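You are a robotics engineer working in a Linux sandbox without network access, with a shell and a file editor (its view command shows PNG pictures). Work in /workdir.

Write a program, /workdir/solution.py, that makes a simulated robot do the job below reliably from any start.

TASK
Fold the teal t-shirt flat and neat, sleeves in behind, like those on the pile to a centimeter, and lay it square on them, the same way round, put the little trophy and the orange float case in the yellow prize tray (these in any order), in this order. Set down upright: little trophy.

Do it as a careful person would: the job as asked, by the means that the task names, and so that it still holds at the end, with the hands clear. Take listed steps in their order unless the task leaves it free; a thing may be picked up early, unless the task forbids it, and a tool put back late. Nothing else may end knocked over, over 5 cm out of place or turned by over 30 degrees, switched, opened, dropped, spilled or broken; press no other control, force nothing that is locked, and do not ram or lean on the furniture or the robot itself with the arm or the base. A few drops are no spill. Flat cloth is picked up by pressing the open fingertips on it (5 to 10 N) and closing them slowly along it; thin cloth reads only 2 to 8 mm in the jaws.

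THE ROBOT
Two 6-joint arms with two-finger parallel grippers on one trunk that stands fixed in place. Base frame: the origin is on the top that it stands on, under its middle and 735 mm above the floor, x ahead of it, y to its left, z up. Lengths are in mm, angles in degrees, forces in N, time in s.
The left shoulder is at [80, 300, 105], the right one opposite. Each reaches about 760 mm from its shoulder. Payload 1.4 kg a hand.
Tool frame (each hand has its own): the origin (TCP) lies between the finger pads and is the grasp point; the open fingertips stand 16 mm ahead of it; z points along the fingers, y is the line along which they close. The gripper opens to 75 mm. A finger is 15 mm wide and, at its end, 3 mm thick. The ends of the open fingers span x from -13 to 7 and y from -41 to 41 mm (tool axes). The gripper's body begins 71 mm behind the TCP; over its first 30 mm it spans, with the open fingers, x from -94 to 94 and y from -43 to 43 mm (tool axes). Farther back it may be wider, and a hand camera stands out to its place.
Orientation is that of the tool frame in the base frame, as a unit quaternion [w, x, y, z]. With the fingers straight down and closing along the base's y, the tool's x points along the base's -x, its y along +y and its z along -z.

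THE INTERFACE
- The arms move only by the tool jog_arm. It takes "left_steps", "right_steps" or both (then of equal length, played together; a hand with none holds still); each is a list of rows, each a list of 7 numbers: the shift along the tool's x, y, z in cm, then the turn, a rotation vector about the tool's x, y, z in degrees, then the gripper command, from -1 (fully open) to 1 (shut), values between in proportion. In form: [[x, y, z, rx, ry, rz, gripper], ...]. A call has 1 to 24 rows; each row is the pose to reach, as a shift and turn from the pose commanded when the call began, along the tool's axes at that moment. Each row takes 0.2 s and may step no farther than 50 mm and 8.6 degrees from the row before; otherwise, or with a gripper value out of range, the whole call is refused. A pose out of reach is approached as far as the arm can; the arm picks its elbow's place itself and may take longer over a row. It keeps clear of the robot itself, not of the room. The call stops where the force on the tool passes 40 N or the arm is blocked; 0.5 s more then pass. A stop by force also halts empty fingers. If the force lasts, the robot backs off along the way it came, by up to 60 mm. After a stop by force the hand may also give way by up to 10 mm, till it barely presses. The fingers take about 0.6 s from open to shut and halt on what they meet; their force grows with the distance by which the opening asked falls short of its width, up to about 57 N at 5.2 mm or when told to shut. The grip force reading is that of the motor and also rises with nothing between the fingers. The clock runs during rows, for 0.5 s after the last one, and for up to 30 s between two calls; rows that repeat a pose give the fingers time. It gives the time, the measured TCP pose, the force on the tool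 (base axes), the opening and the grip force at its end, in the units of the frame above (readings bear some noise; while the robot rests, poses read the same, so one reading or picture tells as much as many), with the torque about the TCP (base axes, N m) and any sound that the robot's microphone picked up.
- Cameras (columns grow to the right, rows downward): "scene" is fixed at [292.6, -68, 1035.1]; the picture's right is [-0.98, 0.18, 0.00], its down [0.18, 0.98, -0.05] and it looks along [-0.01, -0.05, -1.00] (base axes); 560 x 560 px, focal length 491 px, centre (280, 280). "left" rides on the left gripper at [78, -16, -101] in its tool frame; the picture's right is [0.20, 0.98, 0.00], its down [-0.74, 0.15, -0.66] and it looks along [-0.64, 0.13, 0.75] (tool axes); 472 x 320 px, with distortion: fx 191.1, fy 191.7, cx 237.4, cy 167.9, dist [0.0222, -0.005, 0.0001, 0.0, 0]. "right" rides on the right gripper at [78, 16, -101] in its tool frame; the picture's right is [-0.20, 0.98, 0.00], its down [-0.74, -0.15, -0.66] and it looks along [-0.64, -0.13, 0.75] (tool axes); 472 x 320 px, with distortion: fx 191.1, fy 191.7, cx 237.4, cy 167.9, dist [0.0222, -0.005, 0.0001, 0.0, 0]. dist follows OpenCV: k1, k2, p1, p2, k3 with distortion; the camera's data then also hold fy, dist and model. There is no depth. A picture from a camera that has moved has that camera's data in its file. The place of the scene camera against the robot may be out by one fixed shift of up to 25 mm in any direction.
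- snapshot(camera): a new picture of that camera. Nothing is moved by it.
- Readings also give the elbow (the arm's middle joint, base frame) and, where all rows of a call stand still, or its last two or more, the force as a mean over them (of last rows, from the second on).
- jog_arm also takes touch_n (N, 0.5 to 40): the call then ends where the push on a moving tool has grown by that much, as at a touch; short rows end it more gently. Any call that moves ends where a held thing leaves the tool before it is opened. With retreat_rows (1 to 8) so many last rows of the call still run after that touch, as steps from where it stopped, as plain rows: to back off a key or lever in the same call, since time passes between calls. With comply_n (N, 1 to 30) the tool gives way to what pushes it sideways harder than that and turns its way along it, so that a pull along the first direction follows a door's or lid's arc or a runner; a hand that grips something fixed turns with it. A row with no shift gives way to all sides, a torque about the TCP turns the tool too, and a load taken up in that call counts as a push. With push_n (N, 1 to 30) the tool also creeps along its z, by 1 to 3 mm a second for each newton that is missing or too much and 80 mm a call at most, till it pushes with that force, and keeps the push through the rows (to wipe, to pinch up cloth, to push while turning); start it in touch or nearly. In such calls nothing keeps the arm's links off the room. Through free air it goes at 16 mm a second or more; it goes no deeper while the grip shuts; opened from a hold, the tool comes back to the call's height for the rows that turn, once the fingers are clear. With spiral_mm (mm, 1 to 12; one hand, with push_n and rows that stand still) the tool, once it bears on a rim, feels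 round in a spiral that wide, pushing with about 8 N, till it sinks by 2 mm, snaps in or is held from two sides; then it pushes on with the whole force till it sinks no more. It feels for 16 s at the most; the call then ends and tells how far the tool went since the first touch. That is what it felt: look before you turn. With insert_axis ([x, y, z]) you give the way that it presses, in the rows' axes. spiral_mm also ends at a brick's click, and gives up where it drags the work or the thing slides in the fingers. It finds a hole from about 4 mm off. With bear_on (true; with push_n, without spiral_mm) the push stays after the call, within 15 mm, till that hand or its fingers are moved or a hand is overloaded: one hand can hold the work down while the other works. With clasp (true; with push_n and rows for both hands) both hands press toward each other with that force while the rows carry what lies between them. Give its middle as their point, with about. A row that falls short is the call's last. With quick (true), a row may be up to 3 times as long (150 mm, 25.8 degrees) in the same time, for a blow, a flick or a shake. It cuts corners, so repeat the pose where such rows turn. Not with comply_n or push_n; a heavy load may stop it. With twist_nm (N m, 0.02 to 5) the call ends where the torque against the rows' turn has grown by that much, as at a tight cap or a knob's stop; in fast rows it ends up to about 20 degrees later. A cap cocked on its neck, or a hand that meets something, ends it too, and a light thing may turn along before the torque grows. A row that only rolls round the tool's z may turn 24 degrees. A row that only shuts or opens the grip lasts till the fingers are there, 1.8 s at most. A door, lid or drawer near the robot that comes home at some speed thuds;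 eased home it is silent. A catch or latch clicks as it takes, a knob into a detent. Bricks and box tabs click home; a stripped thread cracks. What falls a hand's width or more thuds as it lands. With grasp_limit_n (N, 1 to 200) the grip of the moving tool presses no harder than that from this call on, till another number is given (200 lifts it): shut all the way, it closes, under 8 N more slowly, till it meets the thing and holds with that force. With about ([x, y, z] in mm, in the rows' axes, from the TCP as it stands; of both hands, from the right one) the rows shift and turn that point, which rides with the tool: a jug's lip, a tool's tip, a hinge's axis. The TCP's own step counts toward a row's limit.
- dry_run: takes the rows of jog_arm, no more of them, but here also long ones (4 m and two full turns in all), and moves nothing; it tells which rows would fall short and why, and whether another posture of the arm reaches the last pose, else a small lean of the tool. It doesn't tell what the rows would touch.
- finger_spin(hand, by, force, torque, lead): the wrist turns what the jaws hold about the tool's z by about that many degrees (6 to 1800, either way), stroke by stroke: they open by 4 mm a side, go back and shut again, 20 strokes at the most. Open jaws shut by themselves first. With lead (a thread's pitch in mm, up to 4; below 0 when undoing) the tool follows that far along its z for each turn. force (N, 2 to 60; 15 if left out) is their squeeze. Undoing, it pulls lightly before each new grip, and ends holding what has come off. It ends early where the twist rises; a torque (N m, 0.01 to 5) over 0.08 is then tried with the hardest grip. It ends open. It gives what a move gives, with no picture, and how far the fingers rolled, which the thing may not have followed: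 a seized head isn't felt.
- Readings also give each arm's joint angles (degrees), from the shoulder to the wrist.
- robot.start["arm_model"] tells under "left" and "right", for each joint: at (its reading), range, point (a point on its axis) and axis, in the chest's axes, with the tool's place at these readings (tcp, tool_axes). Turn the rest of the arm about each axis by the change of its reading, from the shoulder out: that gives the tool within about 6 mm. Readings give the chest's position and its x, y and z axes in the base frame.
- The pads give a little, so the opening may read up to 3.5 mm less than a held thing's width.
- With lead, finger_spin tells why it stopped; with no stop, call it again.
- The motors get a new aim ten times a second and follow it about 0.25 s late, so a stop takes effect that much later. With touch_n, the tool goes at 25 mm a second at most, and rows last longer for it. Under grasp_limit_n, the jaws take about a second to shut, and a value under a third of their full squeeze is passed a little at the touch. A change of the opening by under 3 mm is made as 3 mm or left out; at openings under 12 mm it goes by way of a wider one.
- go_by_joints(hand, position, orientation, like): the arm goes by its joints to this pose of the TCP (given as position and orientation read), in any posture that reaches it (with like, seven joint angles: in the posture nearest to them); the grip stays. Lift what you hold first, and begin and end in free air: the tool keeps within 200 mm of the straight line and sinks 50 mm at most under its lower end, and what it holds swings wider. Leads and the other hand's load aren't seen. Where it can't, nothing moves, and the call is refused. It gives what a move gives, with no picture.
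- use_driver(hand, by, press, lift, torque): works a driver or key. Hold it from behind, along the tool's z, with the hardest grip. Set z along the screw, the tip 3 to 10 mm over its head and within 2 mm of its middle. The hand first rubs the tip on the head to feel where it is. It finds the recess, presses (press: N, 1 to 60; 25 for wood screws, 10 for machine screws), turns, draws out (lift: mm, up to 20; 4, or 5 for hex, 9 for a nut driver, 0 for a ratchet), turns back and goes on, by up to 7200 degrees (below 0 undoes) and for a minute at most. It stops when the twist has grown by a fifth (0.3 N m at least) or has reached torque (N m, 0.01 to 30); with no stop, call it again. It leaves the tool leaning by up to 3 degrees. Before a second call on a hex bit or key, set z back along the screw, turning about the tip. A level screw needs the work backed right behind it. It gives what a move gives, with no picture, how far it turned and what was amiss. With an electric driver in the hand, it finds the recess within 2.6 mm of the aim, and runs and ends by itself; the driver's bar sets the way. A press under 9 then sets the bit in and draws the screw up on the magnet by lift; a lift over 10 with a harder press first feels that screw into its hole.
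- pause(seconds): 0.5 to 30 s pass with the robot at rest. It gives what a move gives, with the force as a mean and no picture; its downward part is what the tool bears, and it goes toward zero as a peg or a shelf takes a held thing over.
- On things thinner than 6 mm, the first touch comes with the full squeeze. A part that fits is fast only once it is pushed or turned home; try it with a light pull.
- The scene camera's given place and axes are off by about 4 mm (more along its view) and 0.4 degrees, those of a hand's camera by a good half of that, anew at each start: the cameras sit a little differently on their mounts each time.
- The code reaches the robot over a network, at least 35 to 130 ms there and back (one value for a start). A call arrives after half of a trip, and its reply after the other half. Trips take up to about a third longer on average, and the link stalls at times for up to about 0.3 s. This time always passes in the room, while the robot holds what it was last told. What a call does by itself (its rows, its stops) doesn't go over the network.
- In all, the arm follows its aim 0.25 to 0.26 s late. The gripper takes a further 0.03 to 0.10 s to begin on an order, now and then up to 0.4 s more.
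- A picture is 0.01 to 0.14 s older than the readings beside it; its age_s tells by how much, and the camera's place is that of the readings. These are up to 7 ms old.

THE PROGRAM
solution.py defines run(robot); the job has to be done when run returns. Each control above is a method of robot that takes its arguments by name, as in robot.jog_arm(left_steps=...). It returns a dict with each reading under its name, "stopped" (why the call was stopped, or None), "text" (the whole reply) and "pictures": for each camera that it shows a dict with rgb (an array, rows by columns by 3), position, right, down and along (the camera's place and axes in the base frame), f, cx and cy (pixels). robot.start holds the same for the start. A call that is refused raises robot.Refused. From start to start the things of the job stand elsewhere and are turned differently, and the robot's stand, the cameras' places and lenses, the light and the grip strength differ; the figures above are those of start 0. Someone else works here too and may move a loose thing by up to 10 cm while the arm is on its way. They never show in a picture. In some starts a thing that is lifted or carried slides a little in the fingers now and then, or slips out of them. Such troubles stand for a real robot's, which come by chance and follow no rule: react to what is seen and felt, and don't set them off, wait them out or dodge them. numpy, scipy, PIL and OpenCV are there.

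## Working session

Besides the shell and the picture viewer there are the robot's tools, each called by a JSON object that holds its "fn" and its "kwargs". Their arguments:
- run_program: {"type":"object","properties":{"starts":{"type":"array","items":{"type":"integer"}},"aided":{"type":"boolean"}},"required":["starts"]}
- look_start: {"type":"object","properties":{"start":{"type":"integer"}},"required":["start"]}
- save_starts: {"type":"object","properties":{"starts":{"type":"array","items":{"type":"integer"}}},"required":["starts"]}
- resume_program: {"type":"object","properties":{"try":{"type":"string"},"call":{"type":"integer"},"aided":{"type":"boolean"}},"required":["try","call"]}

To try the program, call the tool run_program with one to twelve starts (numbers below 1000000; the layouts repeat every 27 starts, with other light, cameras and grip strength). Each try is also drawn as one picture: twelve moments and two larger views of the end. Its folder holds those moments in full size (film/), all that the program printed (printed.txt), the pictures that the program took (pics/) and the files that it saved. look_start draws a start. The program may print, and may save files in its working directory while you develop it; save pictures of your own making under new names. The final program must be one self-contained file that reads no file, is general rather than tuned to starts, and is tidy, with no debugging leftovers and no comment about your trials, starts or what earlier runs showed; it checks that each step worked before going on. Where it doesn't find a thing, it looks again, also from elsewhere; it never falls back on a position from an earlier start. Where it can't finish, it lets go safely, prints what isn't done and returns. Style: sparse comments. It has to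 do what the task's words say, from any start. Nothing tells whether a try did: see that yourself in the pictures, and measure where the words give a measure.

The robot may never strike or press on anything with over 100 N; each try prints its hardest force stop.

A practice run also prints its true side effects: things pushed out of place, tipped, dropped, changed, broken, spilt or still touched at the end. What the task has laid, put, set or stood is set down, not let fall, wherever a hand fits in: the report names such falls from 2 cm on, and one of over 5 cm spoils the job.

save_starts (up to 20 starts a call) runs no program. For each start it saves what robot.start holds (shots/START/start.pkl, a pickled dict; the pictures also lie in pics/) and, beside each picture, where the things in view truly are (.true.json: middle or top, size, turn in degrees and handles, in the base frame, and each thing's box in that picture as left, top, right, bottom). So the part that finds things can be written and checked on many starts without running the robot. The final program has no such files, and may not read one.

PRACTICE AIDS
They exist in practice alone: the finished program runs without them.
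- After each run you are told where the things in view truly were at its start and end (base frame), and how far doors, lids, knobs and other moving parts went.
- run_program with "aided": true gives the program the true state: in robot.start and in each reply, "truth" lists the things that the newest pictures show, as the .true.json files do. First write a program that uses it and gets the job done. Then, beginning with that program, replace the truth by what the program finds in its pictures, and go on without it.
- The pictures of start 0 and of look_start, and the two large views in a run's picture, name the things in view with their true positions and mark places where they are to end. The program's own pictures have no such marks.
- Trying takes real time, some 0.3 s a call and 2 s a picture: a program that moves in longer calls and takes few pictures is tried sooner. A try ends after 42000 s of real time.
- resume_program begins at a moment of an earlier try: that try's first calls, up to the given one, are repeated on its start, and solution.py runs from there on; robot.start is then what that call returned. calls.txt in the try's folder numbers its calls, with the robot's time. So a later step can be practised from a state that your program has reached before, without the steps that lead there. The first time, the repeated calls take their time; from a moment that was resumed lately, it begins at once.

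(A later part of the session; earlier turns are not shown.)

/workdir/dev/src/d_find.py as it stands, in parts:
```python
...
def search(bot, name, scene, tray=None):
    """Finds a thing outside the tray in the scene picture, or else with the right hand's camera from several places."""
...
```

View /workdir/runs/052_start20/film.png

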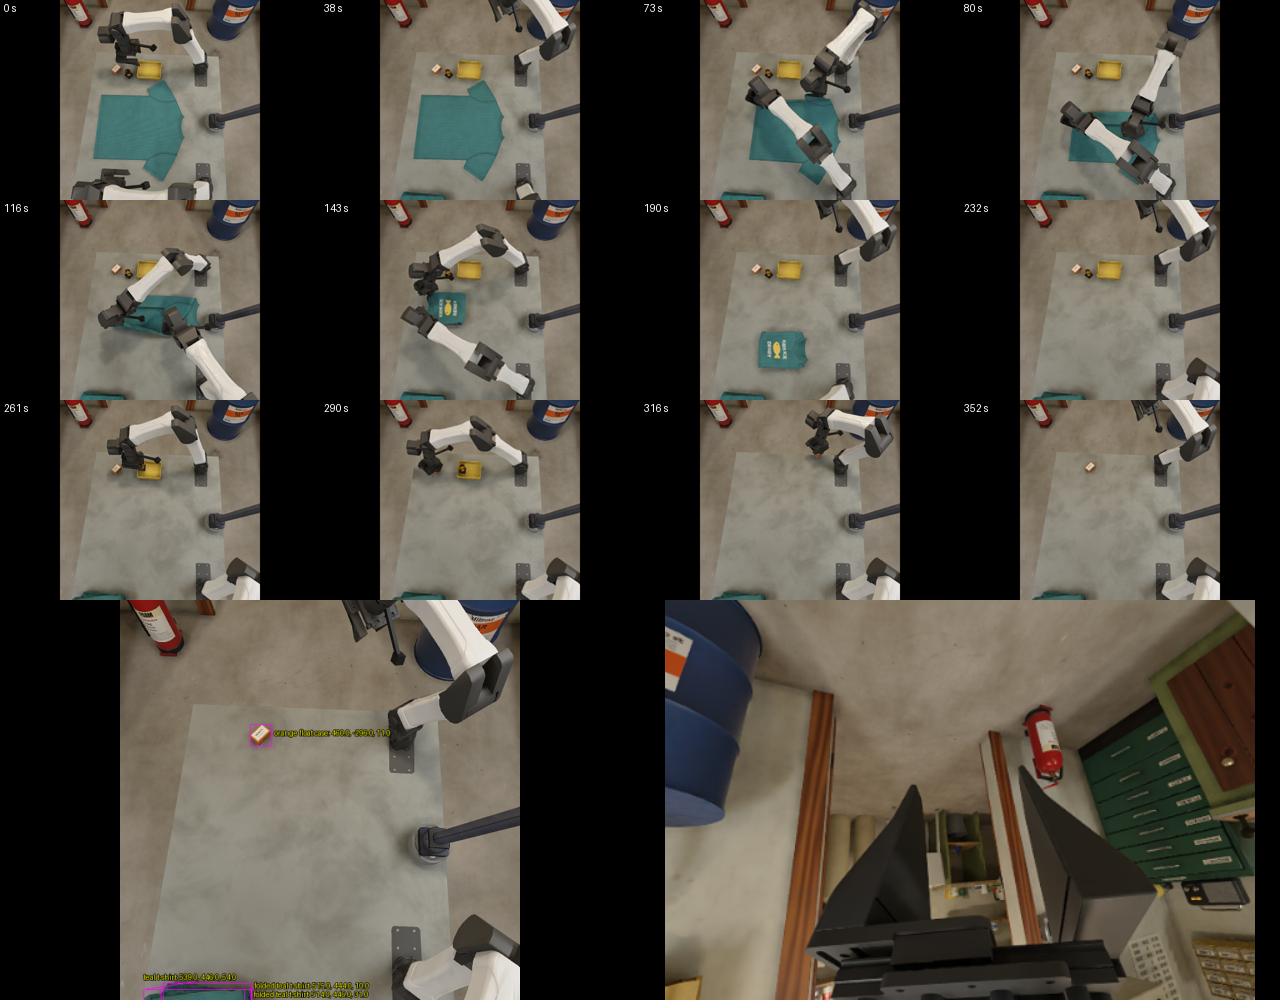

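```bash
cd /workdir; ls runs/052_start20; ls runs/052_start20/v | tail -30; f=$(ls runs/052_start20/*.txt runs/052_start20/*.log 2>/dev/null); echo $f; tail -40 runs/052_start20/log.txt | cut -c1-250; tail -60 runs/052_start20/calls.txt | cut -c1-200
```

```text
cal.pkl
calls.txt
film
film.png
joints.txt
log.txt
pics
printed.txt
solution.py
v
48_r_set.pkl
48_r_set.png
49_S_survey.pkl
49_S_survey.png
50_r_into.pkl
50_r_into.png
51_r_close_case.pkl
51_r_close_case.png
52_r_close_case.pkl
52_r_close_case.png
53_r_tray.pkl
53_r_tray.png
54_r_tray.pkl
54_r_tray.png
55_r_tray.pkl
55_r_tray.png
56_r_tray.pkl
56_r_tray.png
57_r_tray.pkl
57_r_tray.png
58_r_tray.pkl
58_r_tray.png
59_r_tray.pkl
59_r_tray.png
60_r_tray.pkl
60_r_tray.png
61_r_tray.pkl
61_r_tray.png
62_S_survey.pkl
62_S_survey.png
runs/052_start20/calls.txt runs/052_start20/joints.txt runs/052_start20/log.txt runs/052_start20/printed.txt
[6576] set [-1.2 -0.5 13.6] 33.3
[6580]  t=328.1 r aim=[ 460. -300.   39.] d=[-2.6 -0.7 -3.3] dr=[ 0.3  0.6 -0.1] F=[-10.    0.8  -3.8] gap=33.3 gf=16.1 
[6580] trouble no place was found for the orange float case
[6589]  t=330.3 r aim=[ 457.4 -300.7    5. ] d=[2.4 0.  9.4] dr=[-0.1 -0.7  0.1] F=[-1.1 -0.4  0.2] gap=33.3 gf=15.9 stopped in row 1 (right hand): the force on the tool changed by as much as was asked; the commanded pose now lies on the row's line, 
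[6589] ["stopped in row 1 (right hand): the force on the tool changed by as much as was asked; the commanded pose now lies on the row's line, as far along as the tool got"]
[6593]  t=331.1 l aim=[185. 485. 205.] d=[-0.3  0.6  0.1] dr=[0.1 0.1 0.1] F=[1.6 1.8 4. ] gap=0.0 gf=36.6 
[6599]  t=332.7 r aim=[ 459.8 -301.2   95. ] d=[-1.   0.9 -4.4] dr=[-0.   0.6  0.2] F=[-2.2 -0.7 -3.3] gap=58.1 gf=0.1 
[6607]  t=334.2 r aim=[ 185. -485.  205.] d=[ 1.7 -1.9  1.3] dr=[-0.5 -0.1  0.2] F=[ 2.1 -1.7  3.4] gap=58.1 gf=0.0 
[6608] pic v/62_S_survey
[6608] search yellow prize tray [ 723. -784.    8.] -0.04 true [ 180. -450. -177.]
[6616]  t=335.9 r aim=[ 330. -330.  170.] d=[ 0.8 -0.2  0. ] dr=[-0.1 -0.3 -0.1] F=[-2.2 -0.1 -2.9] gap=58.1 gf=0.0 
[6617] search yellow prize tray [ 683.  -443.7  109. ] 0.04 true [ 180. -450. -177.]
[6621]  t=337.3 r aim=[ 300. -150.  170.] d=[-0.1 -0.1 -0.6] dr=[ 0.   0.1 -0.2] F=[ 2.6  1.2 -0.7] gap=58.1 gf=0.0 
[6623] search yellow prize tray [ 762.5 -387.3   62. ] 0.08 true [ 180. -450. -177.]
[6628]  t=339.1 r aim=[ 280. -450.  170.] d=[ 1.2 -1.  -0.8] dr=[-0.2  0.2  0.3] F=[ 2.5 -0.2  1.2] gap=58.1 gf=0.1 
[6629] search yellow prize tray [ 620.  -453.7   90. ] 0.18 true [ 180. -450. -177.]
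[6634]  t=340.4 r aim=[ 400. -420.  130.] d=[-1.3  0.5 -2. ] dr=[ 0.   0.3 -0.1] F=[-3.2  0.5 -2.7] gap=58.1 gf=0.0 
[6635] search yellow prize tray [ 670.7 -442.   139. ] 0.17 true [ 180. -450. -177.]
[6641]  t=342.0 r aim=[ 185. -485.  205.] d=[ 0.9 -2.1  1.5] dr=[-0.5  0.   0.1] F=[ 2.2  0.  -1.5] gap=58.1 gf=0.0 
[6641] search little trophy [ 448.8 -287.2   32. ] -0.24 true [313.  42.  55.]
[6646]  t=343.5 r aim=[ 330. -330.  170.] d=[ 0.8  0.  -0.3] dr=[ 0.1 -0.4 -0.1] F=[-1.6 -1.  -1.9] gap=58.1 gf=0.1 
[6647] search little trophy [ 400. -330.    0.] -1.0 true [313.  42.  55.]
[6652]  t=345.1 r aim=[ 300. -150.  170.] d=[ 0.7 -0.8 -0.7] dr=[ 0.2 -0.  -0.3] F=[2.8 2.5 3.5] gap=58.1 gf=0.1 
[6654] search little trophy [ 400. -330.    0.] -1.0 true [313.  42.  55.]
[6660]  t=347.2 r aim=[ 280. -450.  170.] d=[ 2.5 -2.   0.2] dr=[-0.6 -0.1  0.3] F=[ 1.9 -1.   0.8] gap=58.1 gf=0.0 
[6661] search little trophy [ 400. -330.    0.] -1.0 true [313.  42.  55.]
[6665]  t=348.4 r aim=[ 400. -420.  130.] d=[-0.3 -0.8 -1. ] dr=[-0.1  0.  -0.1] F=[-5.6  1.4 -3.9] gap=58.1 gf=0.1 
[6667] search little trophy [ 400. -330.    0.] -1.0 true [313.  42.  55.]
[6675]  t=350.1 r aim=[ 185. -485.  205.] d=[ 1.  -1.9  0.3] dr=[-0.3  0.   0.1] F=[ 2.3 -0.3 -0.4] gap=58.1 gf=0.2 
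[6675] search orange float case [ 460.4 -297.5   51.5] 0.79 true [ 460. -296. -129.]
[6675] FAILED Traceback (most recent call last):
  File "solution.py", line 1637, in run
    step(bot)
    ~~~~^^^^^
  File "solution.py", line 1602, in fill_tray
    raise Trouble('not seen standing in the tray: ' + ', '.join(left))
<run_path>.Trouble: not seen standing in the tray: little trophy, orange float case

[6677]  t=351.1 l aim=[185. 485. 205.] d=[-0.3  0.3 -0.2] dr=[0.  0.1 0.1] F=[1.1 0.5 1.4] gap=0.0 gf=36.5 
[6680]  t=351.9 r aim=[ 185. -485.  205.] d=[ 0.8 -1.8  0.2] dr=[-0.2  0.2  0.3] F=[ 1.  -0.4  0.2] gap=58.1 gf=0.1 
268 296.0 s jog_arm
269 296.1 s snapshot
270 296.2 s snapshot
271 297.3 s dry_run
272 299.8 s jog_arm
273 299.9 s snapshot
274 301.1 s jog_arm
275 301.2 s snapshot
276 301.3 s snapshot
277 307.7 s dry_run
278 308.6 s jog_arm
279 308.6 s snapshot
280 309.9 s jog_arm
281 310.0 s snapshot
282 310.1 s snapshot
283 311.5 s jog_arm
284 312.3 s jog_arm
285 313.6 s jog_arm
286 314.4 s jog_arm
287 314.6 s dry_run
288 315.4 s jog_arm
289 315.5 s snapshot
290 315.6 s snapshot
291 316.8 s jog_arm
292 317.6 s jog_arm
293 318.8 s jog_arm
294 319.6 s jog_arm
295 322.7 s jog_arm
296 322.8 s snapshot
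297 324.0 s jog_arm
298 324.1 s snapshot
299 324.9 s jog_arm
300 325.7 s jog_arm
301 327.1 s jog_arm
302 328.1 s jog_arm
303 330.3 s jog_arm
304 331.1 s go_by_joints
305 332.7 s jog_arm
306 334.2 s go_by_joints
307 334.3 s snapshot
308 335.9 s go_by_joints
309 336.0 s snapshot
310 337.3 s go_by_joints
311 337.4 s snapshot
312 339.1 s go_by_joints
313 339.2 s snapshot
314 340.4 s go_by_joints
315 340.5 s snapshot
316 342.0 s go_by_joints
317 343.5 s go_by_joints
318 343.6 s snapshot
319 345.1 s go_by_joints
320 345.2 s snapshot
321 347.2 s go_by_joints
322 347.2 s snapshot
323 348.4 s go_by_joints
324 348.6 s snapshot
325 350.1 s go_by_joints
326 351.1 s go_by_joints
327 351.9 s go_by_joints
```

```bash
cd /workdir; cat dev/src/c_bot.py
```

```text
class Aim(namedtuple('Aim', 'tip R gap press')):
    """Where the fingertips are to be, the tool's axes, the opening and the downward push."""

    def but(self, **changes):
        return self._replace(**changes)

    def shifted(self, by, **changes):
        return self._replace(tip=self.tip + by, **changes)

    def toward(self, other, share):
        tip, gap, press = (a + (b - a) * share for a, b in zip((self.tip, self.gap, self.press), (other.tip, other.gap, other.press)))
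        return Aim(tip, turn(turn_vector(other.R @ self.R.T) * share) @ self.R, gap, press)

    def rows_to(self, other, step, angle):
        return max(1, int(np.ceil(max(np.linalg.norm(other.tip - self.tip) / step, np.linalg.norm(turn_vector(other.R @ self.R.T)) / angle))))


def tilted(arm, tip, R, deg):
    outward = with_z(tip[:2] - arm.base, 0)
    return rot(np.cross(outward / np.linalg.norm(outward), Z), deg) @ R


def within_reach(arm, tip, R, margin=3.0):
    """The axes R, leaning outward as little as it takes to reach `tip`."""
    if arm.reaches(tip, R, margin):
        return R
    for high in range(6, 67, 6):
        if arm.reaches(tip, tilted(arm, tip, R, high), margin):
            low = high - 6
            for _ in range(4):
                middle = (low + high) / 2
                low, high = (low, middle) if arm.reaches(tip, tilted(arm, tip, R, middle), margin) else (middle, high)
            return tilted(arm, tip, R, high)
    raise Trouble(f'the {arm.name} hand cannot reach {np.round(tip)}')


def upright(arm, tip, closing=None, roll=0.0, tilt=0.0):
    """The most upright axes that reach `tip`; `closing` is the bearing along which the fingers close."""
    heading = bearing(tip[:2] - arm.base)
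    if closing is not None:
        roll = wrapped(closing - 90 - heading, 180)
    return within_reach(arm, tip, tool_axes(heading, tilt, roll), 4.0)


def leaning(arm, tip, closing, least=0):
    """Axes that close level along a bearing and lean outward no more than it takes to reach `tip`."""
    heading = bearing(tip[:2] - arm.base)
    heading += wrapped(closing - 90 - heading, 180)
    for tilt in range(least, 55, 2):
        if arm.reaches(tip, tool_axes(heading, tilt)):
            return tool_axes(heading, tilt)
    return upright(arm, tip)


def step_row(arm, asked, aim):
    (p0, R0, _), (p, R, _) = arm.asked, asked
    return [*(R0.T @ (p - p0) / 10).tolist(), *turn_vector(R0.T @ R).tolist(), float(np.clip(1 - aim.gap / 37.5, -1, 1))]


class Bot:
    """The robot, moved by where its fingertips truly are to go."""

    def __init__(self, robot):
        self.robot = robot
        self.read = robot.start
        self.left, self.right = Arm(robot.start, 'left'), Arm(robot.start, 'right')
        self.arms = self.left, self.right
        self.scene_error = np.zeros(6)
        for arm in self.arms:
            self.adopt(arm, 75.0)

    def joints(self, arm):
        return np.array(self.read[arm.name + '_joint angles'])[Arm.JOINTS]

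    def opening(self, arm):
        return self.read[arm.name + '_finger_gap']

    def reading(self, arm):
        return np.array(self.read[arm.name + '_position']), from_quat(self.read[arm.name + '_orientation'])

    def where(self, arm):
        p, R = self.reading(arm)
        e = arm.tool_error(self.joints(arm), p)
        R = turn(e[3:]) @ R
        return p + e[:3] + R @ TIP, R

    def adopt(self, arm, gap):
        arm.asked = (*self.reading(arm), self.joints(arm))
        arm.aim, arm.trim = Aim(*self.where(arm), gap, 0.0), np.zeros(3)

    def travel(self, arm, tip, R):
        """A move through free air; it also sets the commanded pose anew."""
        tip = np.asarray(tip, float)
        R = within_reach(arm, tip, R)
        asked = arm.command_for(tip, R)
        like = np.zeros(7)
        like[Arm.JOINTS] = asked[2]
        try:
            self.read = self.robot.go_by_joints(hand=arm.name, position=asked[0].tolist(), orientation=to_quat(asked[1]), like=like.tolist())
        except self.robot.Refused:
            arm.trim = np.zeros(3)
            return self.move({arm: [Aim(tip, R, arm.aim.gap, 0.0)]})
        arm.asked, arm.aim, arm.trim = asked, Aim(tip, R, arm.aim.gap, 0.0), np.zeros(3)
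        self.check([arm])

    def plan(self, arm, asked, last, aim, count, pace):
        """Rows from one aim to the next; None where they would be too long."""
        rows = []
        for k in range(1, count + 1):
            row = last.toward(aim, k / count)
            tip, before = row.tip + arm.trim, asked
            asked = arm.command_for(tip, within_reach(arm, tip, row.R), asked[2], 1.0, row.press)
            if asked is None:
                raise Trouble(f'the {arm.name} hand cannot reach {np.round(tip)}')
            if np.linalg.norm(asked[0] - before[0]) > 49 * pace or np.linalg.norm(turn_vector(asked[1] @ before[1].T)) > 8.3 * pace:
                return None
            rows.append((asked, row))
        return rows

    def move(self, ways, step=40.0, **options):
        """Takes one arm or both through their lists of aims, in step."""
        plans = {arm: [(arm.asked, arm.aim)] for arm in ways}
        pace = 3 if options.get('quick') else 1
        for aims in zip(*ways.values()):
            least = max(plans[arm][-1][1].rows_to(aim, step * pace, 7.5 * pace) for arm, aim in zip(ways, aims))
            for count in range(least, least + 12):
                legs = [self.plan(arm, *plans[arm][-1], aim, count, pace) for arm, aim in zip(ways, aims)]
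                if all(legs):
                    break
            else:
                raise Trouble('no smooth way was found for a move')
            for arm, leg in zip(ways, legs):
                plans[arm] += leg
        count = min(len(plan) for plan in plans.values())
        for part in np.array_split(np.arange(1, count), -(-(count - 1) // 24)):
            for arm, plan in plans.items():
                options[arm.name + '_steps'] = [step_row(arm, *plan[k]) for k in part]
            self.read = self.robot.jog_arm(**options)
            for arm, plan in plans.items():
                arm.asked, arm.aim = plan[part[-1]]
            self.check(plans)

    def can_follow(self, arm, aims):
        """Asks the robot, without moving it, whether the arm could go through these aims."""
        asked, rows = arm.asked, []
        for aim in aims[::-1][::len(aims) // 24 + 1][::-1]:
            asked = arm.command_for(aim.tip + arm.trim, aim.R, asked[2], 1.0)
            if asked is None:
                return False
            rows.append(step_row(arm, asked, aim))
        return 'short' not in self.robot.dry_run(**{arm.name + '_steps': rows})['text']

    def check(self, arms):
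        if self.read['stopped'] or 'out of reach' in self.read['text']:
            for arm in arms:
                self.adopt(arm, arm.aim.gap)
            why = self.read['stopped'] or 'out of reach'
            raise (Slip if 'left the tool' in why else Trouble)('a move was cut short: ' + why)

    def trim(self, arms):
        """Takes up the sideways lag of the joints for the coming moves, and tells how large it was."""
        worst = 0.0
        for arm in arms:
            miss = with_z(self.where(arm)[0] - arm.aim.tip, 0)
            arm.trim = arm.trim - 0.8 * miss
            worst = max(worst, np.linalg.norm(miss))
        return worst

    def park(self, *arms):
        for arm in arms:
            self.travel(arm, [185, 485 * arm.side, 205], tool_axes(55 * arm.side, 30))

    def snapshot(self, camera):
        return View(self.robot.snapshot(camera=camera)['pictures'][camera])

    def hide_fingers(self, view, arm, tcp, R):
        for side in (1, -1):
            view.hide((FINGER + [0, self.opening(arm) / 2, 0]) * [1, side, 1] @ R.T + tcp)

    def scene(self):
        view = self.snapshot('scene').moved(self.scene_error)
        for arm in self.arms:
            tcp, R, joints, _ = arm.forward(self.joints(arm))
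            for point in np.vstack([np.linspace(joints[k], joints[k + 1], 12) for k in (1, 2, 3, 4)]):
                radius = 48 * view.f[0] / (view.pos[2] - point[2])
                cv2.circle(view.free, np.round(view.project(point)).astype(int).tolist(), int(radius), 0, -1)
            tip, R = self.where(arm)
            for part in HAND:
                view.hide((part - TIP) @ R.T + tip)
            self.hide_fingers(view, arm, tip - R @ TIP, R)
        return view

    def raw_look(self, arm):
        view = self.snapshot(arm.name)
        view.free[235:] = 0
        self.hide_fingers(view, arm, *self.reading(arm))
        return view

    def look(self, arm):
        view = self.raw_look(arm)
        return view.moved(arm.error_basis(self.joints(arm), view.pos) @ arm.errors)


def calibration_shots(bot, arm, shirt):
    shots = []
    for u, v, z, tilt, roll in [(170, 190, 95, 0, 0), (150, 150, 75, 0, -50), (130, 60, 70, 0, 0), (110, 0, 60, 0, 60),
                                (130, -40, 60, 10, -50), (200, 80, 120, 15, 0), (270, 20, 50, 20, -30),
                                (260, 110, 50, 0, 40), (330, 130, 70, 30, 0), (230, 170, 95, 5, -20)]:
        tip = with_z(placed(shirt, [u, v * arm.side]), z)
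        R = upright(arm, tip, roll=roll * arm.side, tilt=tilt)
        if R[2, 2] < -0.75:
            bot.travel(arm, tip, R)
            shots.append((bot.raw_look(arm), bot.joints(arm)))
    bot.park(arm)
    return shots


def calibrate(bot):
    """Learns the errors of the cameras and arms from the open shirt, and gives its pose."""
    bot.park(*bot.arms)
    for _ in range(3):
        bot.scene_error = np.zeros(6)
        bot.scene_error, shirt = calibrate_scene(bot.scene())
        shots = [calibration_shots(bot, arm, shirt) for arm in bot.arms]
        again, fitting = fit_pose([bot.scene()], shirt, *edge_points(OUTLINE, 6), CLOTH_Z)
        log('cal again', again - shirt, fitting.mean())  #D
        if FAKE: again, fitting = shirt, np.ones(1)  #D
        if fitting.mean() > 0.5 and np.abs(again - shirt).max() < 3:
            if min(calibrate_arm(arm, own, shirt) for arm, own in zip(bot.arms, shots)) >= 120:
                return shirt
    raise Trouble("the hands' cameras saw too little of the open t-shirt")
```

```bash
cd /workdir; grep -n "close\|grip \|set \|tray\|into\|trouble" runs/052_start20/log.txt | grep -v "pic v" | cut -c1-200 | head -40; echo; awk '/t=29[0-9]\./,/t=330/' runs/052_start20/log.txt | cut -c1-190 | head -70; python3 - <<'E'
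import cv2,glob,numpy as np
fs=sorted(glob.glob('/workdir/runs/052_start20/v/*.png'))
fs=[f for f in fs if int(f.split('/')[-1][:2])>=50 and '_r_' in f][:12]
ims=[cv2.imread(f) for f in fs]
for im,f in zip(ims,fs): cv2.putText(im,f.split('/')[-1],(5,15),0,0.5,(0,255,255),1)
while len(ims)%3: ims.append(ims[0]*0)
cv2.imwrite('/workdir/dev/o.png',np.vstack([np.hstack(ims[i:i+3]) for i in range(0,len(ims),3)]))
E
```

```text
42:[251] search yellow prize tray [ 350.7 -281.8   88. ] 0.93 true [ 350. -281.   88.]
293:[6170] search yellow prize tray [ 350.7 -281.8   88. ] 0.93 true [ 350. -281.   88.]
299:[6187] close little trophy [ 463.1 -251.3   53.5] 0.56 true [ 464. -251.   54.]
303:[6195] close little trophy [ 463.3 -252.    50.5] 0.55 true [ 464. -251.   54.]
309:[6234] grip little trophy [ 463.3 -252.    -1.2] gap 33.7 tilt 0.0
315:[6260] tray [ 349.3 -282.5   88. ] 0.92 0.91 true [ 350. -281.   88.]
319:[6277] set [0.7 1.  0.5] 33.7
325:[6296] search yellow prize tray [ 350.2 -281.7   88. ] 0.81 true [ 350. -281.   88.]
330:[6315] into [ 350.  -283.5   88. ] 0.88
331:[6319] in tray orange float case [29.1 33. ] -0.34 true [   9.  -186.8]
332:[6320] in tray little trophy [  1.2 -35. ] 0.38 true [  3.8 -37.9]
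337:[6346] close orange float case [ 536.2 -286.    52.5] 0.82 true [ 537. -281. -127.]
341:[6352] close orange float case [ 536.9 -285.5   52.5] 0.75 true [ 537. -281. -127.]
347:[6376] grip orange float case [ 536.9 -285.5   -1. ] gap 33.7 tilt 14.999999999999996
353:[6406] tray [ 251.5 -328.3  -45. ] 0.77 -0.14 true [ 250. -331.  127.]
358:[6439] tray [ 206.3 -382.5  -51. ] 0.51 0.02 true [ 180. -450. -177.]
363:[6488] tray [ 414.3 -465.8   17. ] -0.24 -0.76 true [ 180. -450. -177.]
367:[6506] set [-1.5  1.  13.7] 33.3
371:[6519] tray [ 373.3 -489.   195. ] -0.35 -0.71 true [ 180. -450. -177.]
375:[6536] set [-0.8  1.  13.5] 33.3
384:[6576] set [-1.2 -0.5 13.6] 33.3
386:[6580] trouble no place was found for the orange float case
393:[6608] search yellow prize tray [ 723. -784.    8.] -0.04 true [ 180. -450. -177.]
395:[6617] search yellow prize tray [ 683.  -443.7  109. ] 0.04 true [ 180. -450. -177.]
397:[6623] search yellow prize tray [ 762.5 -387.3   62. ] 0.08 true [ 180. -450. -177.]
399:[6629] search yellow prize tray [ 620.  -453.7   90. ] 0.18 true [ 180. -450. -177.]
401:[6635] search yellow prize tray [ 670.7 -442.   139. ] 0.17 true [ 180. -450. -177.]
418:  File "solution.py", line 1602, in fill_tray
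419:    raise Trouble('not seen standing in the tray: ' + ', '.join(left))
420:<run_path>.Trouble: not seen standing in the tray: little trophy, orange float case

[6381]  t=291.1 r aim=[ 536.9 -285.5   39. ] d=[-0.1 -1.4 -3.5] dr=[-0.3  0.2 -0.1] F=[-10.3  -0.6  -4. ] gap=33.7 gf=15.9 
[6396]  t=294.7 r aim=[ 328.5 -225.3   39. ] d=[ 1.8  1.  -0.2] dr=[ 0.  -0.   0.5] F=[4.6 2.  0.8] gap=33.0 gf=16.4 
[6397] pic v/53_r_tray
[6402]  t=296.0 r aim=[ 326.2 -280.8   39. ] d=[ 2.4  0.5 -0.3] dr=[ 0.2 -0.1  0.1] F=[2.7 1.4 0.3] gap=33.0 gf=16.0 
[6403] pic v/54_r_tray
[6406] tray [ 251.5 -328.3  -45. ] 0.77 -0.14 true [ 250. -331.  127.]
[6423]  t=299.8 r aim=[ 280.4 -313.1   39. ] d=[ 2.3 -0.4  0.7] dr=[-0.2 -0.3 -0.3] F=[3.3 0.9 1.3] gap=33.0 gf=15.5 
[6424] pic v/55_r_tray
[6430]  t=301.1 r aim=[ 234.5 -345.3   39. ] d=[ 2.2 -0.4  0.8] dr=[-0.  -0.5  0.2] F=[ 2.3 -1.5 -2.4] gap=33.0 gf=15.4 
[6431] pic v/56_r_tray
[6439] tray [ 206.3 -382.5  -51. ] 0.51 0.02 true [ 180. -450. -177.]
[6475]  t=308.6 r aim=[ 222.8 -358.4   39. ] d=[ 1.3 -0.4  0.5] dr=[-0.  -0.2 -0. ] F=[ 6.  -2.2  2.7] gap=33.0 gf=15.9 
[6477] pic v/57_r_tray
[6484]  t=309.9 r aim=[ 187.7 -397.6   39. ] d=[ 1.  -1.9  0.9] dr=[-0.3 -0.4  0.1] F=[ 0.7  1.4 -0.5] gap=33.0 gf=15.8 
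[6486] pic v/58_r_tray
[6488] tray [ 414.3 -465.8   17. ] -0.24 -0.76 true [ 180. -450. -177.]
[6497]  t=311.5 r aim=[ 187.7 -397.6   35. ] d=[-1.1  0.8  0.5] dr=[0.2 0.1 0.1] F=[ 0.  -1.1  1.1] gap=33.0 gf=16.2 
[6501]  t=312.3 r aim=[ 187.7 -397.6   15. ] d=[-0.6  0.2  5. ] dr=[-0.   0.1 -0.1] F=[-0.4 -0.2  8.2] gap=33.3 gf=16.1 
[6506]  t=313.6 r aim=[ 187.7 -397.6    2. ] d=[-1.5  1.  14.7] dr=[ 0.1  0.1 -0.3] F=[-3.   0.9 18.5] gap=33.3 gf=15.9 
[6506] set [-1.5  1.  13.7] 33.3
[6511]  t=314.4 r aim=[ 187.7 -397.6   39. ] d=[-2.   2.1 -2.4] dr=[ 0.7  0.8 -0.3] F=[-1.4  1.2 -3.7] gap=33.3 gf=16.1 
[6516]  t=315.4 r aim=[ 187.7 -397.6   39. ] d=[-1.3  1.2 -1.7] dr=[ 0.3  0.4 -0.1] F=[ 1.2 -0.3 -2.2] gap=33.3 gf=15.9 
[6517] pic v/59_r_tray
[6519] tray [ 373.3 -489.   195. ] -0.35 -0.71 true [ 180. -450. -177.]
[6525]  t=316.8 r aim=[ 187.7 -397.6   35. ] d=[ 1.5 -1.   1.3] dr=[-0.1  0.1  0.1] F=[-0.6  0.2  0.4] gap=33.3 gf=16.1 
[6530]  t=317.6 r aim=[ 187.7 -397.6   15. ] d=[-0.4  0.1  3.4] dr=[0.1 0.1 0.1] F=[-0.1 -1.3  5.7] gap=33.3 gf=16.1 
[6536]  t=318.8 r aim=[ 187.7 -397.6    2. ] d=[-0.8  1.  14.5] dr=[ 0.3  0.5 -0.1] F=[-1.8 -1.  23.7] gap=33.3 gf=15.9 
[6536] set [-0.8  1.  13.5] 33.3
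[6540]  t=319.6 r aim=[ 187.7 -397.6   39. ] d=[-2.1  1.4 -1.7] dr=[0.5 0.7 0.2] F=[-0.5 -1.1 -4.6] gap=33.3 gf=16.3 
[6554]  t=322.7 r aim=[ 427.5 -357.2   39. ] d=[-0.4 -0.4  0.2] dr=[ 0.2 -0.2  0.2] F=[-9.5  2.8 -2.3] gap=33.3 gf=16.1 
[6555] pic v/60_r_tray
[6560]  t=324.0 r aim=[ 460. -300.   39.] d=[-0.3 -0.1 -0.2] dr=[-0.  -0.1  0.4] F=[-7.5  0.3 -2.2] gap=33.3 gf=16.2 
[6561] pic v/61_r_tray
[6566]  t=324.9 r aim=[ 460. -300.   35.] d=[1.2 0.3 1.9] dr=[ 0.1 -0.2  0. ] F=[ 4.  -0.6  1.3] gap=33.3 gf=15.8 
[6570]  t=325.7 r aim=[ 460. -300.   11.] d=[-1.  -1.2  3.3] dr=[ 0.1 -0.2 -0. ] F=[ 7.7 -0.7  2.2] gap=33.3 gf=16.3 
[6576]  t=327.1 r aim=[ 460. -300.   -2.] d=[-1.2 -0.5 14.6] dr=[ 0.1 -0.8  0.1] F=[-6.7  0.9  7.8] gap=33.3 gf=16.2 
[6576] set [-1.2 -0.5 13.6] 33.3
[6580]  t=328.1 r aim=[ 460. -300.   39.] d=[-2.6 -0.7 -3.3] dr=[ 0.3  0.6 -0.1] F=[-10.    0.8  -3.8] gap=33.3 gf=16.1 
[6580] trouble no place was found for the orange float case
[6589]  t=330.3 r aim=[ 457.4 -300.7    5. ] d=[2.4 0.  9.4] dr=[-0.1 -0.7  0.1] F=[-1.1 -0.4  0.2] gap=33.3 gf=15.9 stopped in row 1 (right hand): the force on the tool changed by as much a
```

View /workdir/dev/o.png

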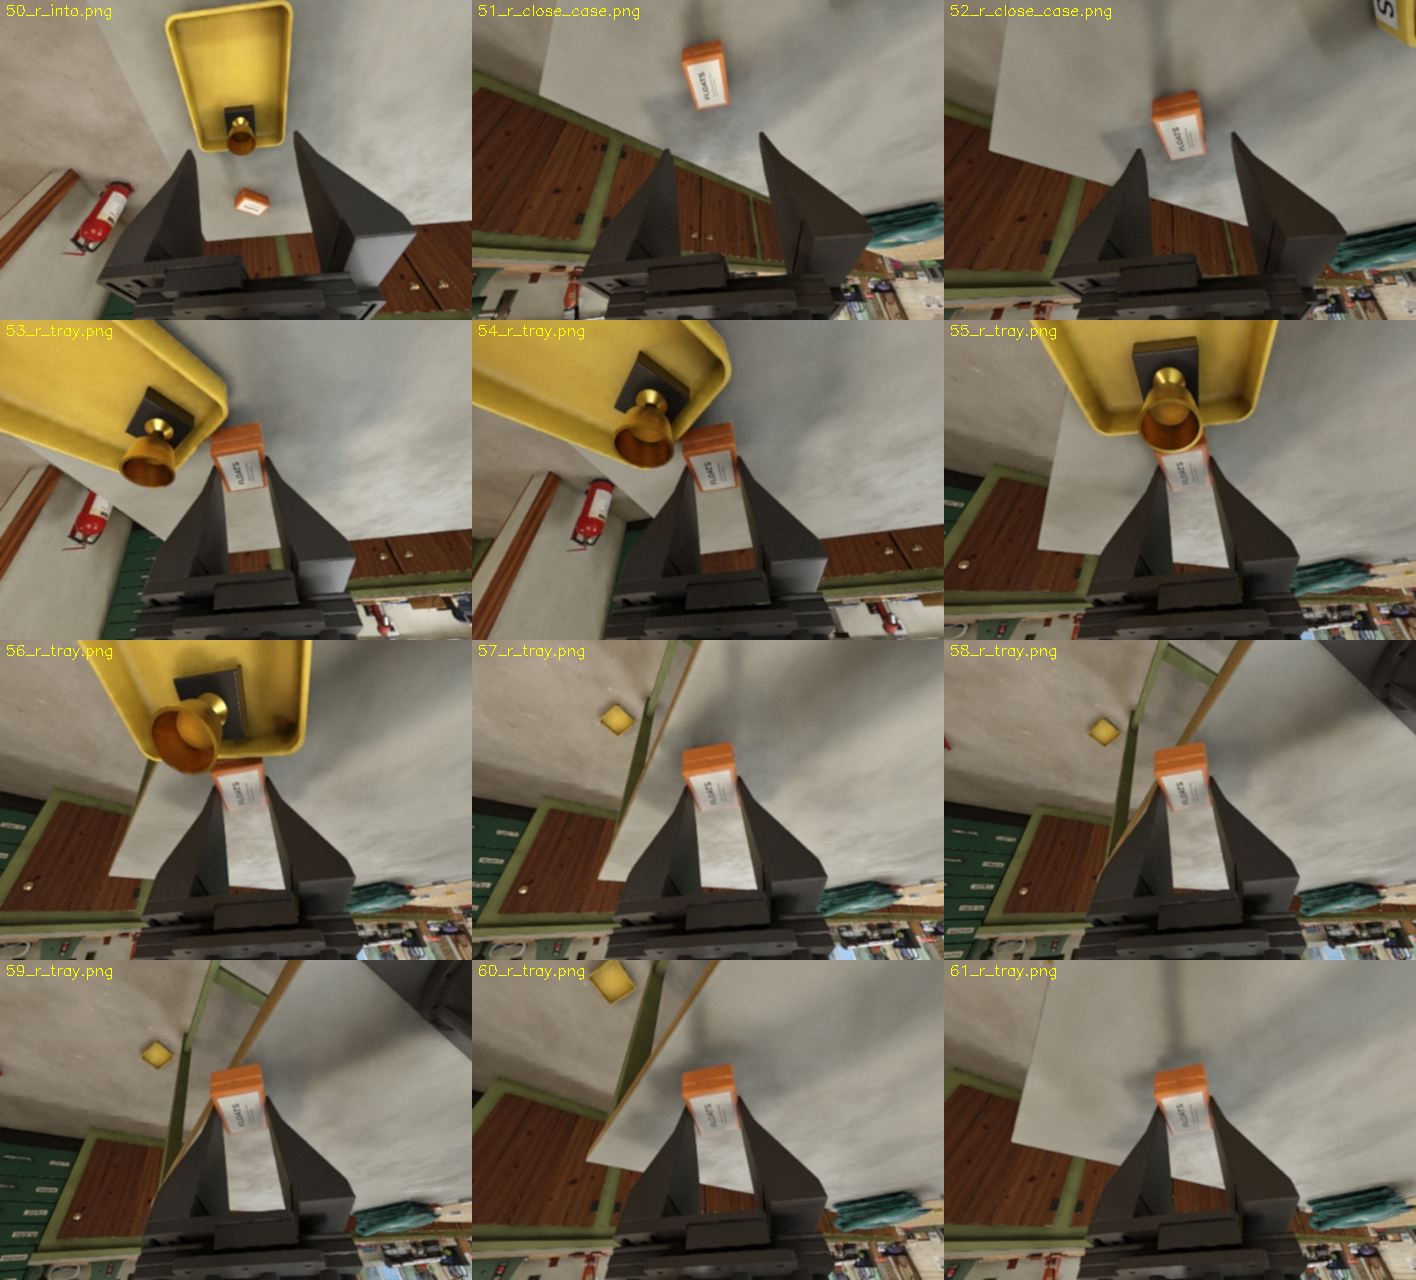

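```bash
cd /workdir; grep -H "\] set \[" runs/*/log.txt | python3 -c "
import sys,re
import numpy as np
n=0
for l in sys.stdin:
    m=re.search(r'set \[([^\]]*)\] *(\S*)',l); v=[float(x) for x in m.group(1).split()]
    n+=1
    if abs(v[2])>2.5: print(l.strip()[:110])
print(n)
"; grep -H "left the tool\|slipped" runs/*/log.txt | cut -c1-170 | grep -v "^.*\] \[" | head -30
```

```text
runs/022_start0/log.txt:[1135] set [-2.3 -0.2  2.8] 0.0
runs/022_start0/log.txt:[1161] set [-0.5 -0.3  5.2] 33.8
runs/022_start12/log.txt:[1006] set [-1.1 -0.5  4.5] 33.4
runs/022_start12/log.txt:[1034] set [-1.2  1.6  3.7] 0.0
runs/022_start16/log.txt:[1032] set [-0.2  1.  12.9] 26.2
runs/022_start16/log.txt:[1058] set [-1.8 -1.1  5.1] 0.0
runs/022_start2/log.txt:[968] set [ 3.5  1.8 34.6] 29.0
runs/022_start20/log.txt:[932] set [ 0.4  1.2 16.9] 27.7
runs/022_start20/log.txt:[966] set [ 0.2  0.5 13.2] 34.0
runs/022_start22/log.txt:[1409] set [ 1.2  0.6 20.3] 27.9
runs/022_start22/log.txt:[1436] set [ 0.7 -1.4  6.6] 33.6
runs/022_start26/log.txt:[1111] set [-1.3 -0.6 31.3] 29.0
runs/022_start6/log.txt:[946] set [ 7.5 -2.3 32.1] 28.8
runs/022_start7/log.txt:[1047] set [13.5 -2.1 30.8] 28.8
runs/022_start7/log.txt:[1074] set [-1.5  1.4  3. ] 0.0
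runs/025_start0/log.txt:[2650] set [-0.7 -0.9  3.2] 33.5
runs/025_start0/log.txt:[2693] set [ 0.5 -1.1  4.2] 33.5
runs/025_start12/log.txt:[2461] set [-1.2 -0.5  3.8] 33.4
runs/025_start12/log.txt:[2515] set [ 1.2 -2.2 16.1] 49.6
runs/025_start15/log.txt:[198] set [-0.6  0.1  3.8] 33.6
runs/025_start15/log.txt:[255] set [0.1 0.1 4.3] 33.6
runs/025_start16/log.txt:[2598] set [ 0.6 -1.   4.7] 33.7
runs/025_start16/log.txt:[2645] set [-0.4 -1.6  4.1] 33.7
runs/025_start2/log.txt:[1082] set [ 0.  -0.2  3.5] 33.5
runs/025_start2/log.txt:[1194] set [-0.9 -0.5  5.3] 33.5
runs/025_start20/log.txt:[2734] set [ 0.2 -0.1  5. ] 33.7
runs/025_start22/log.txt:[2682] set [-0.8 -1.1  4.2] 33.6
runs/025_start25/log.txt:[2528] set [ 1.  -2.1  5. ] 33.5
runs/025_start25/log.txt:[2594] set [ 2.7 -0.5  6.3] 33.6
runs/025_start26/log.txt:[2534] set [-0.5  0.2  4.3] 33.5
runs/025_start6/log.txt:[2612] set [-0.4 -1.3  4.4] 33.5
runs/025_start6/log.txt:[2690] set [-0.5  0.8  5.1] 33.4
runs/025_start7/log.txt:[2729] set [-1.  -0.2  3.8] 33.6
runs/025_start9/log.txt:[2476] set [-0.5 -0.8  3.8] 33.6
runs/043_start10/log.txt:[4289] set [1.2 0.4 8.4] 33.5
runs/043_start11/log.txt:[3050] set [ 1.7 -1.2  3.3] 33.6
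runs/043_start19/log.txt:[4679] set [ 5.4 -0.8 10.7] 49.7
runs/043_start23/log.txt:[1229] set [-1.9  6.7 21.9] 33.7
runs/043_start5/log.txt:[3104] set [ 1.1 -0.5  5.5] 33.6
runs/043_start8/log.txt:[3078] set [-1.6  1.2 11.3] 49.6
runs/045_start14/log.txt:[4832] set [ 0.3 -1.2  3.8] 33.6
runs/045_start16/log.txt:[4987] set [2.5 0.7 3.3] 33.7
runs/045_start20/log.txt:[5056] set [0.5 0.2 4. ] 33.3
runs/051_start17/log.txt:[4587] set [-4.1  1.9 11.3] 33.4
runs/051_start23/log.txt:[4439] set [-0.8 -1.   2.7] 33.5
runs/051_start5/log.txt:[4358] set [ 0.5 -0.2  4.2] 33.6
runs/052_start14/log.txt:[6390] set [0.5 0.6 2.7] 33.6
runs/052_start19/log.txt:[6587] set [-0.3 -1.3  2.9] 49.6
runs/052_start20/log.txt:[6506] set [-1.5  1.  13.7] 33.3
runs/052_start20/log.txt:[6536] set [-0.8  1.  13.5] 33.3
runs/052_start20/log.txt:[6576] set [-1.2 -0.5 13.6] 33.3
135
runs/022_start15/log.txt:[167]  t=66.1 r aim=[ 172.  -429.7   20.7] d=[-36.5  21.   -1. ] dr=[-0.5 -1.1 -0.1] F=[ 0.2 -0.1  0.4] gap=12.6 gf=0.0 stopped in row 2 (right h
runs/025_start2/log.txt:[1127]  t=152.6 r aim=[ 326.7 -327.8   40.7] d=[183.1  54.2  -3.2] dr=[ 0.2 -0.1 50. ] F=[-14.7  -0.8  -0.2] gap=28.2 gf=17.1 stopped in row 1 (ri
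runs/025_start2/log.txt:[1127] trouble a move was cut short: stopped in row 1 (right hand): the held thing left the tool; the commanded pose is now the measured one
runs/043_start23/log.txt:[727]  t=74.7 r aim=[501.2  68.2  48. ] d=[-3.1  4.8 -7.7] dr=[-0.8  0.7 -0.3] F=[-1.3 -1.9 -1. ] gap=2.1 gf=52.6 stopped in row 5 (left hand): t
runs/043_start23/log.txt:[727]  t=74.7 l aim=[180.5  29.8  95. ] d=[ 1.7 12.7 -1. ] dr=[1.5 0.7 1.2] F=[-0.1 -0.4 -0.2] gap=0.0 gf=41.0 stopped in row 5 (left hand): the 
runs/043_start23/log.txt:<run_path>.Trouble: a move was cut short: stopped in row 5 (left hand): the held thing left the tool; the commanded pose is now the measured one
runs/043_start23/log.txt:[1004]  t=99.7 r aim=[ 424.3 -417.3   39. ] d=[-0.2  1.1 -5.5] dr=[0.  0.3 0.3] F=[-8.9  1.8  0.1] gap=28.8 gf=16.2 stopped in row 3 (right hand)
runs/043_start23/log.txt:[1004] trouble a move was cut short: stopped in row 3 (right hand): the held thing left the tool; the commanded pose is now the measured one
runs/043_start23/log.txt:[1097]  t=126.4 r aim=[ 292.  -365.7   40.1] d=[-0.8 -4.2 -1.2] dr=[ 0.1  0.3 -0.5] F=[ 0.  -0.6  0.3] gap=26.3 gf=15.3 stopped in row 5 (right h
runs/043_start23/log.txt:[1097] trouble a move was cut short: stopped in row 5 (right hand): the held thing left the tool; the commanded pose is now the measured one
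runs/045_start0/log.txt:[5135]  t=338.4 r aim=[ 572.5 -217.6   43.6] d=[-3.2 -0.1 -7.6] dr=[-0.1  0.8  0.2] F=[-5.3 -0.2 -0.3] gap=28.5 gf=16.4 stopped in row 3 (right ha
runs/045_start0/log.txt:[5135] trouble a move was cut short: stopped in row 3 (right hand): the held thing left the tool; the commanded pose is now the measured one
runs/046_start20/log.txt:[2026]  t=219.7 l aim=[483.3 235.3   0.2] d=[-1.6  4.9  6.5] dr=[-0.1  0.6  0.8] F=[1.9 0.6 1.6] gap=13.2 gf=0.0 stopped in row 9 (left hand): th
runs/051_start11/log.txt:[4173]  t=254.6 r aim=[ 405.7 -268.1   40.5] d=[-0.9 -0.4 -4.3] dr=[-0.   0.6 -0.2] F=[ 0.8  0.3 -0.4] gap=28.4 gf=15.7 stopped in row 3 (right h
runs/051_start11/log.txt:[4173] trouble a move was cut short: stopped in row 3 (right hand): the held thing left the tool; the commanded pose is now the measured one
runs/051_start11/log.txt:[4304]  t=289.1 r aim=[ 366.1 -350.6   40.6] d=[-2.7  1.8 -2.6] dr=[ 0.1  0.4 -0.2] F=[ 0.2 -0.6  0.6] gap=28.4 gf=16.4 stopped in row 14 (right 
runs/051_start11/log.txt:[4304] trouble a move was cut short: stopped in row 14 (right hand): the held thing left the tool; the commanded pose is now the measured one
```

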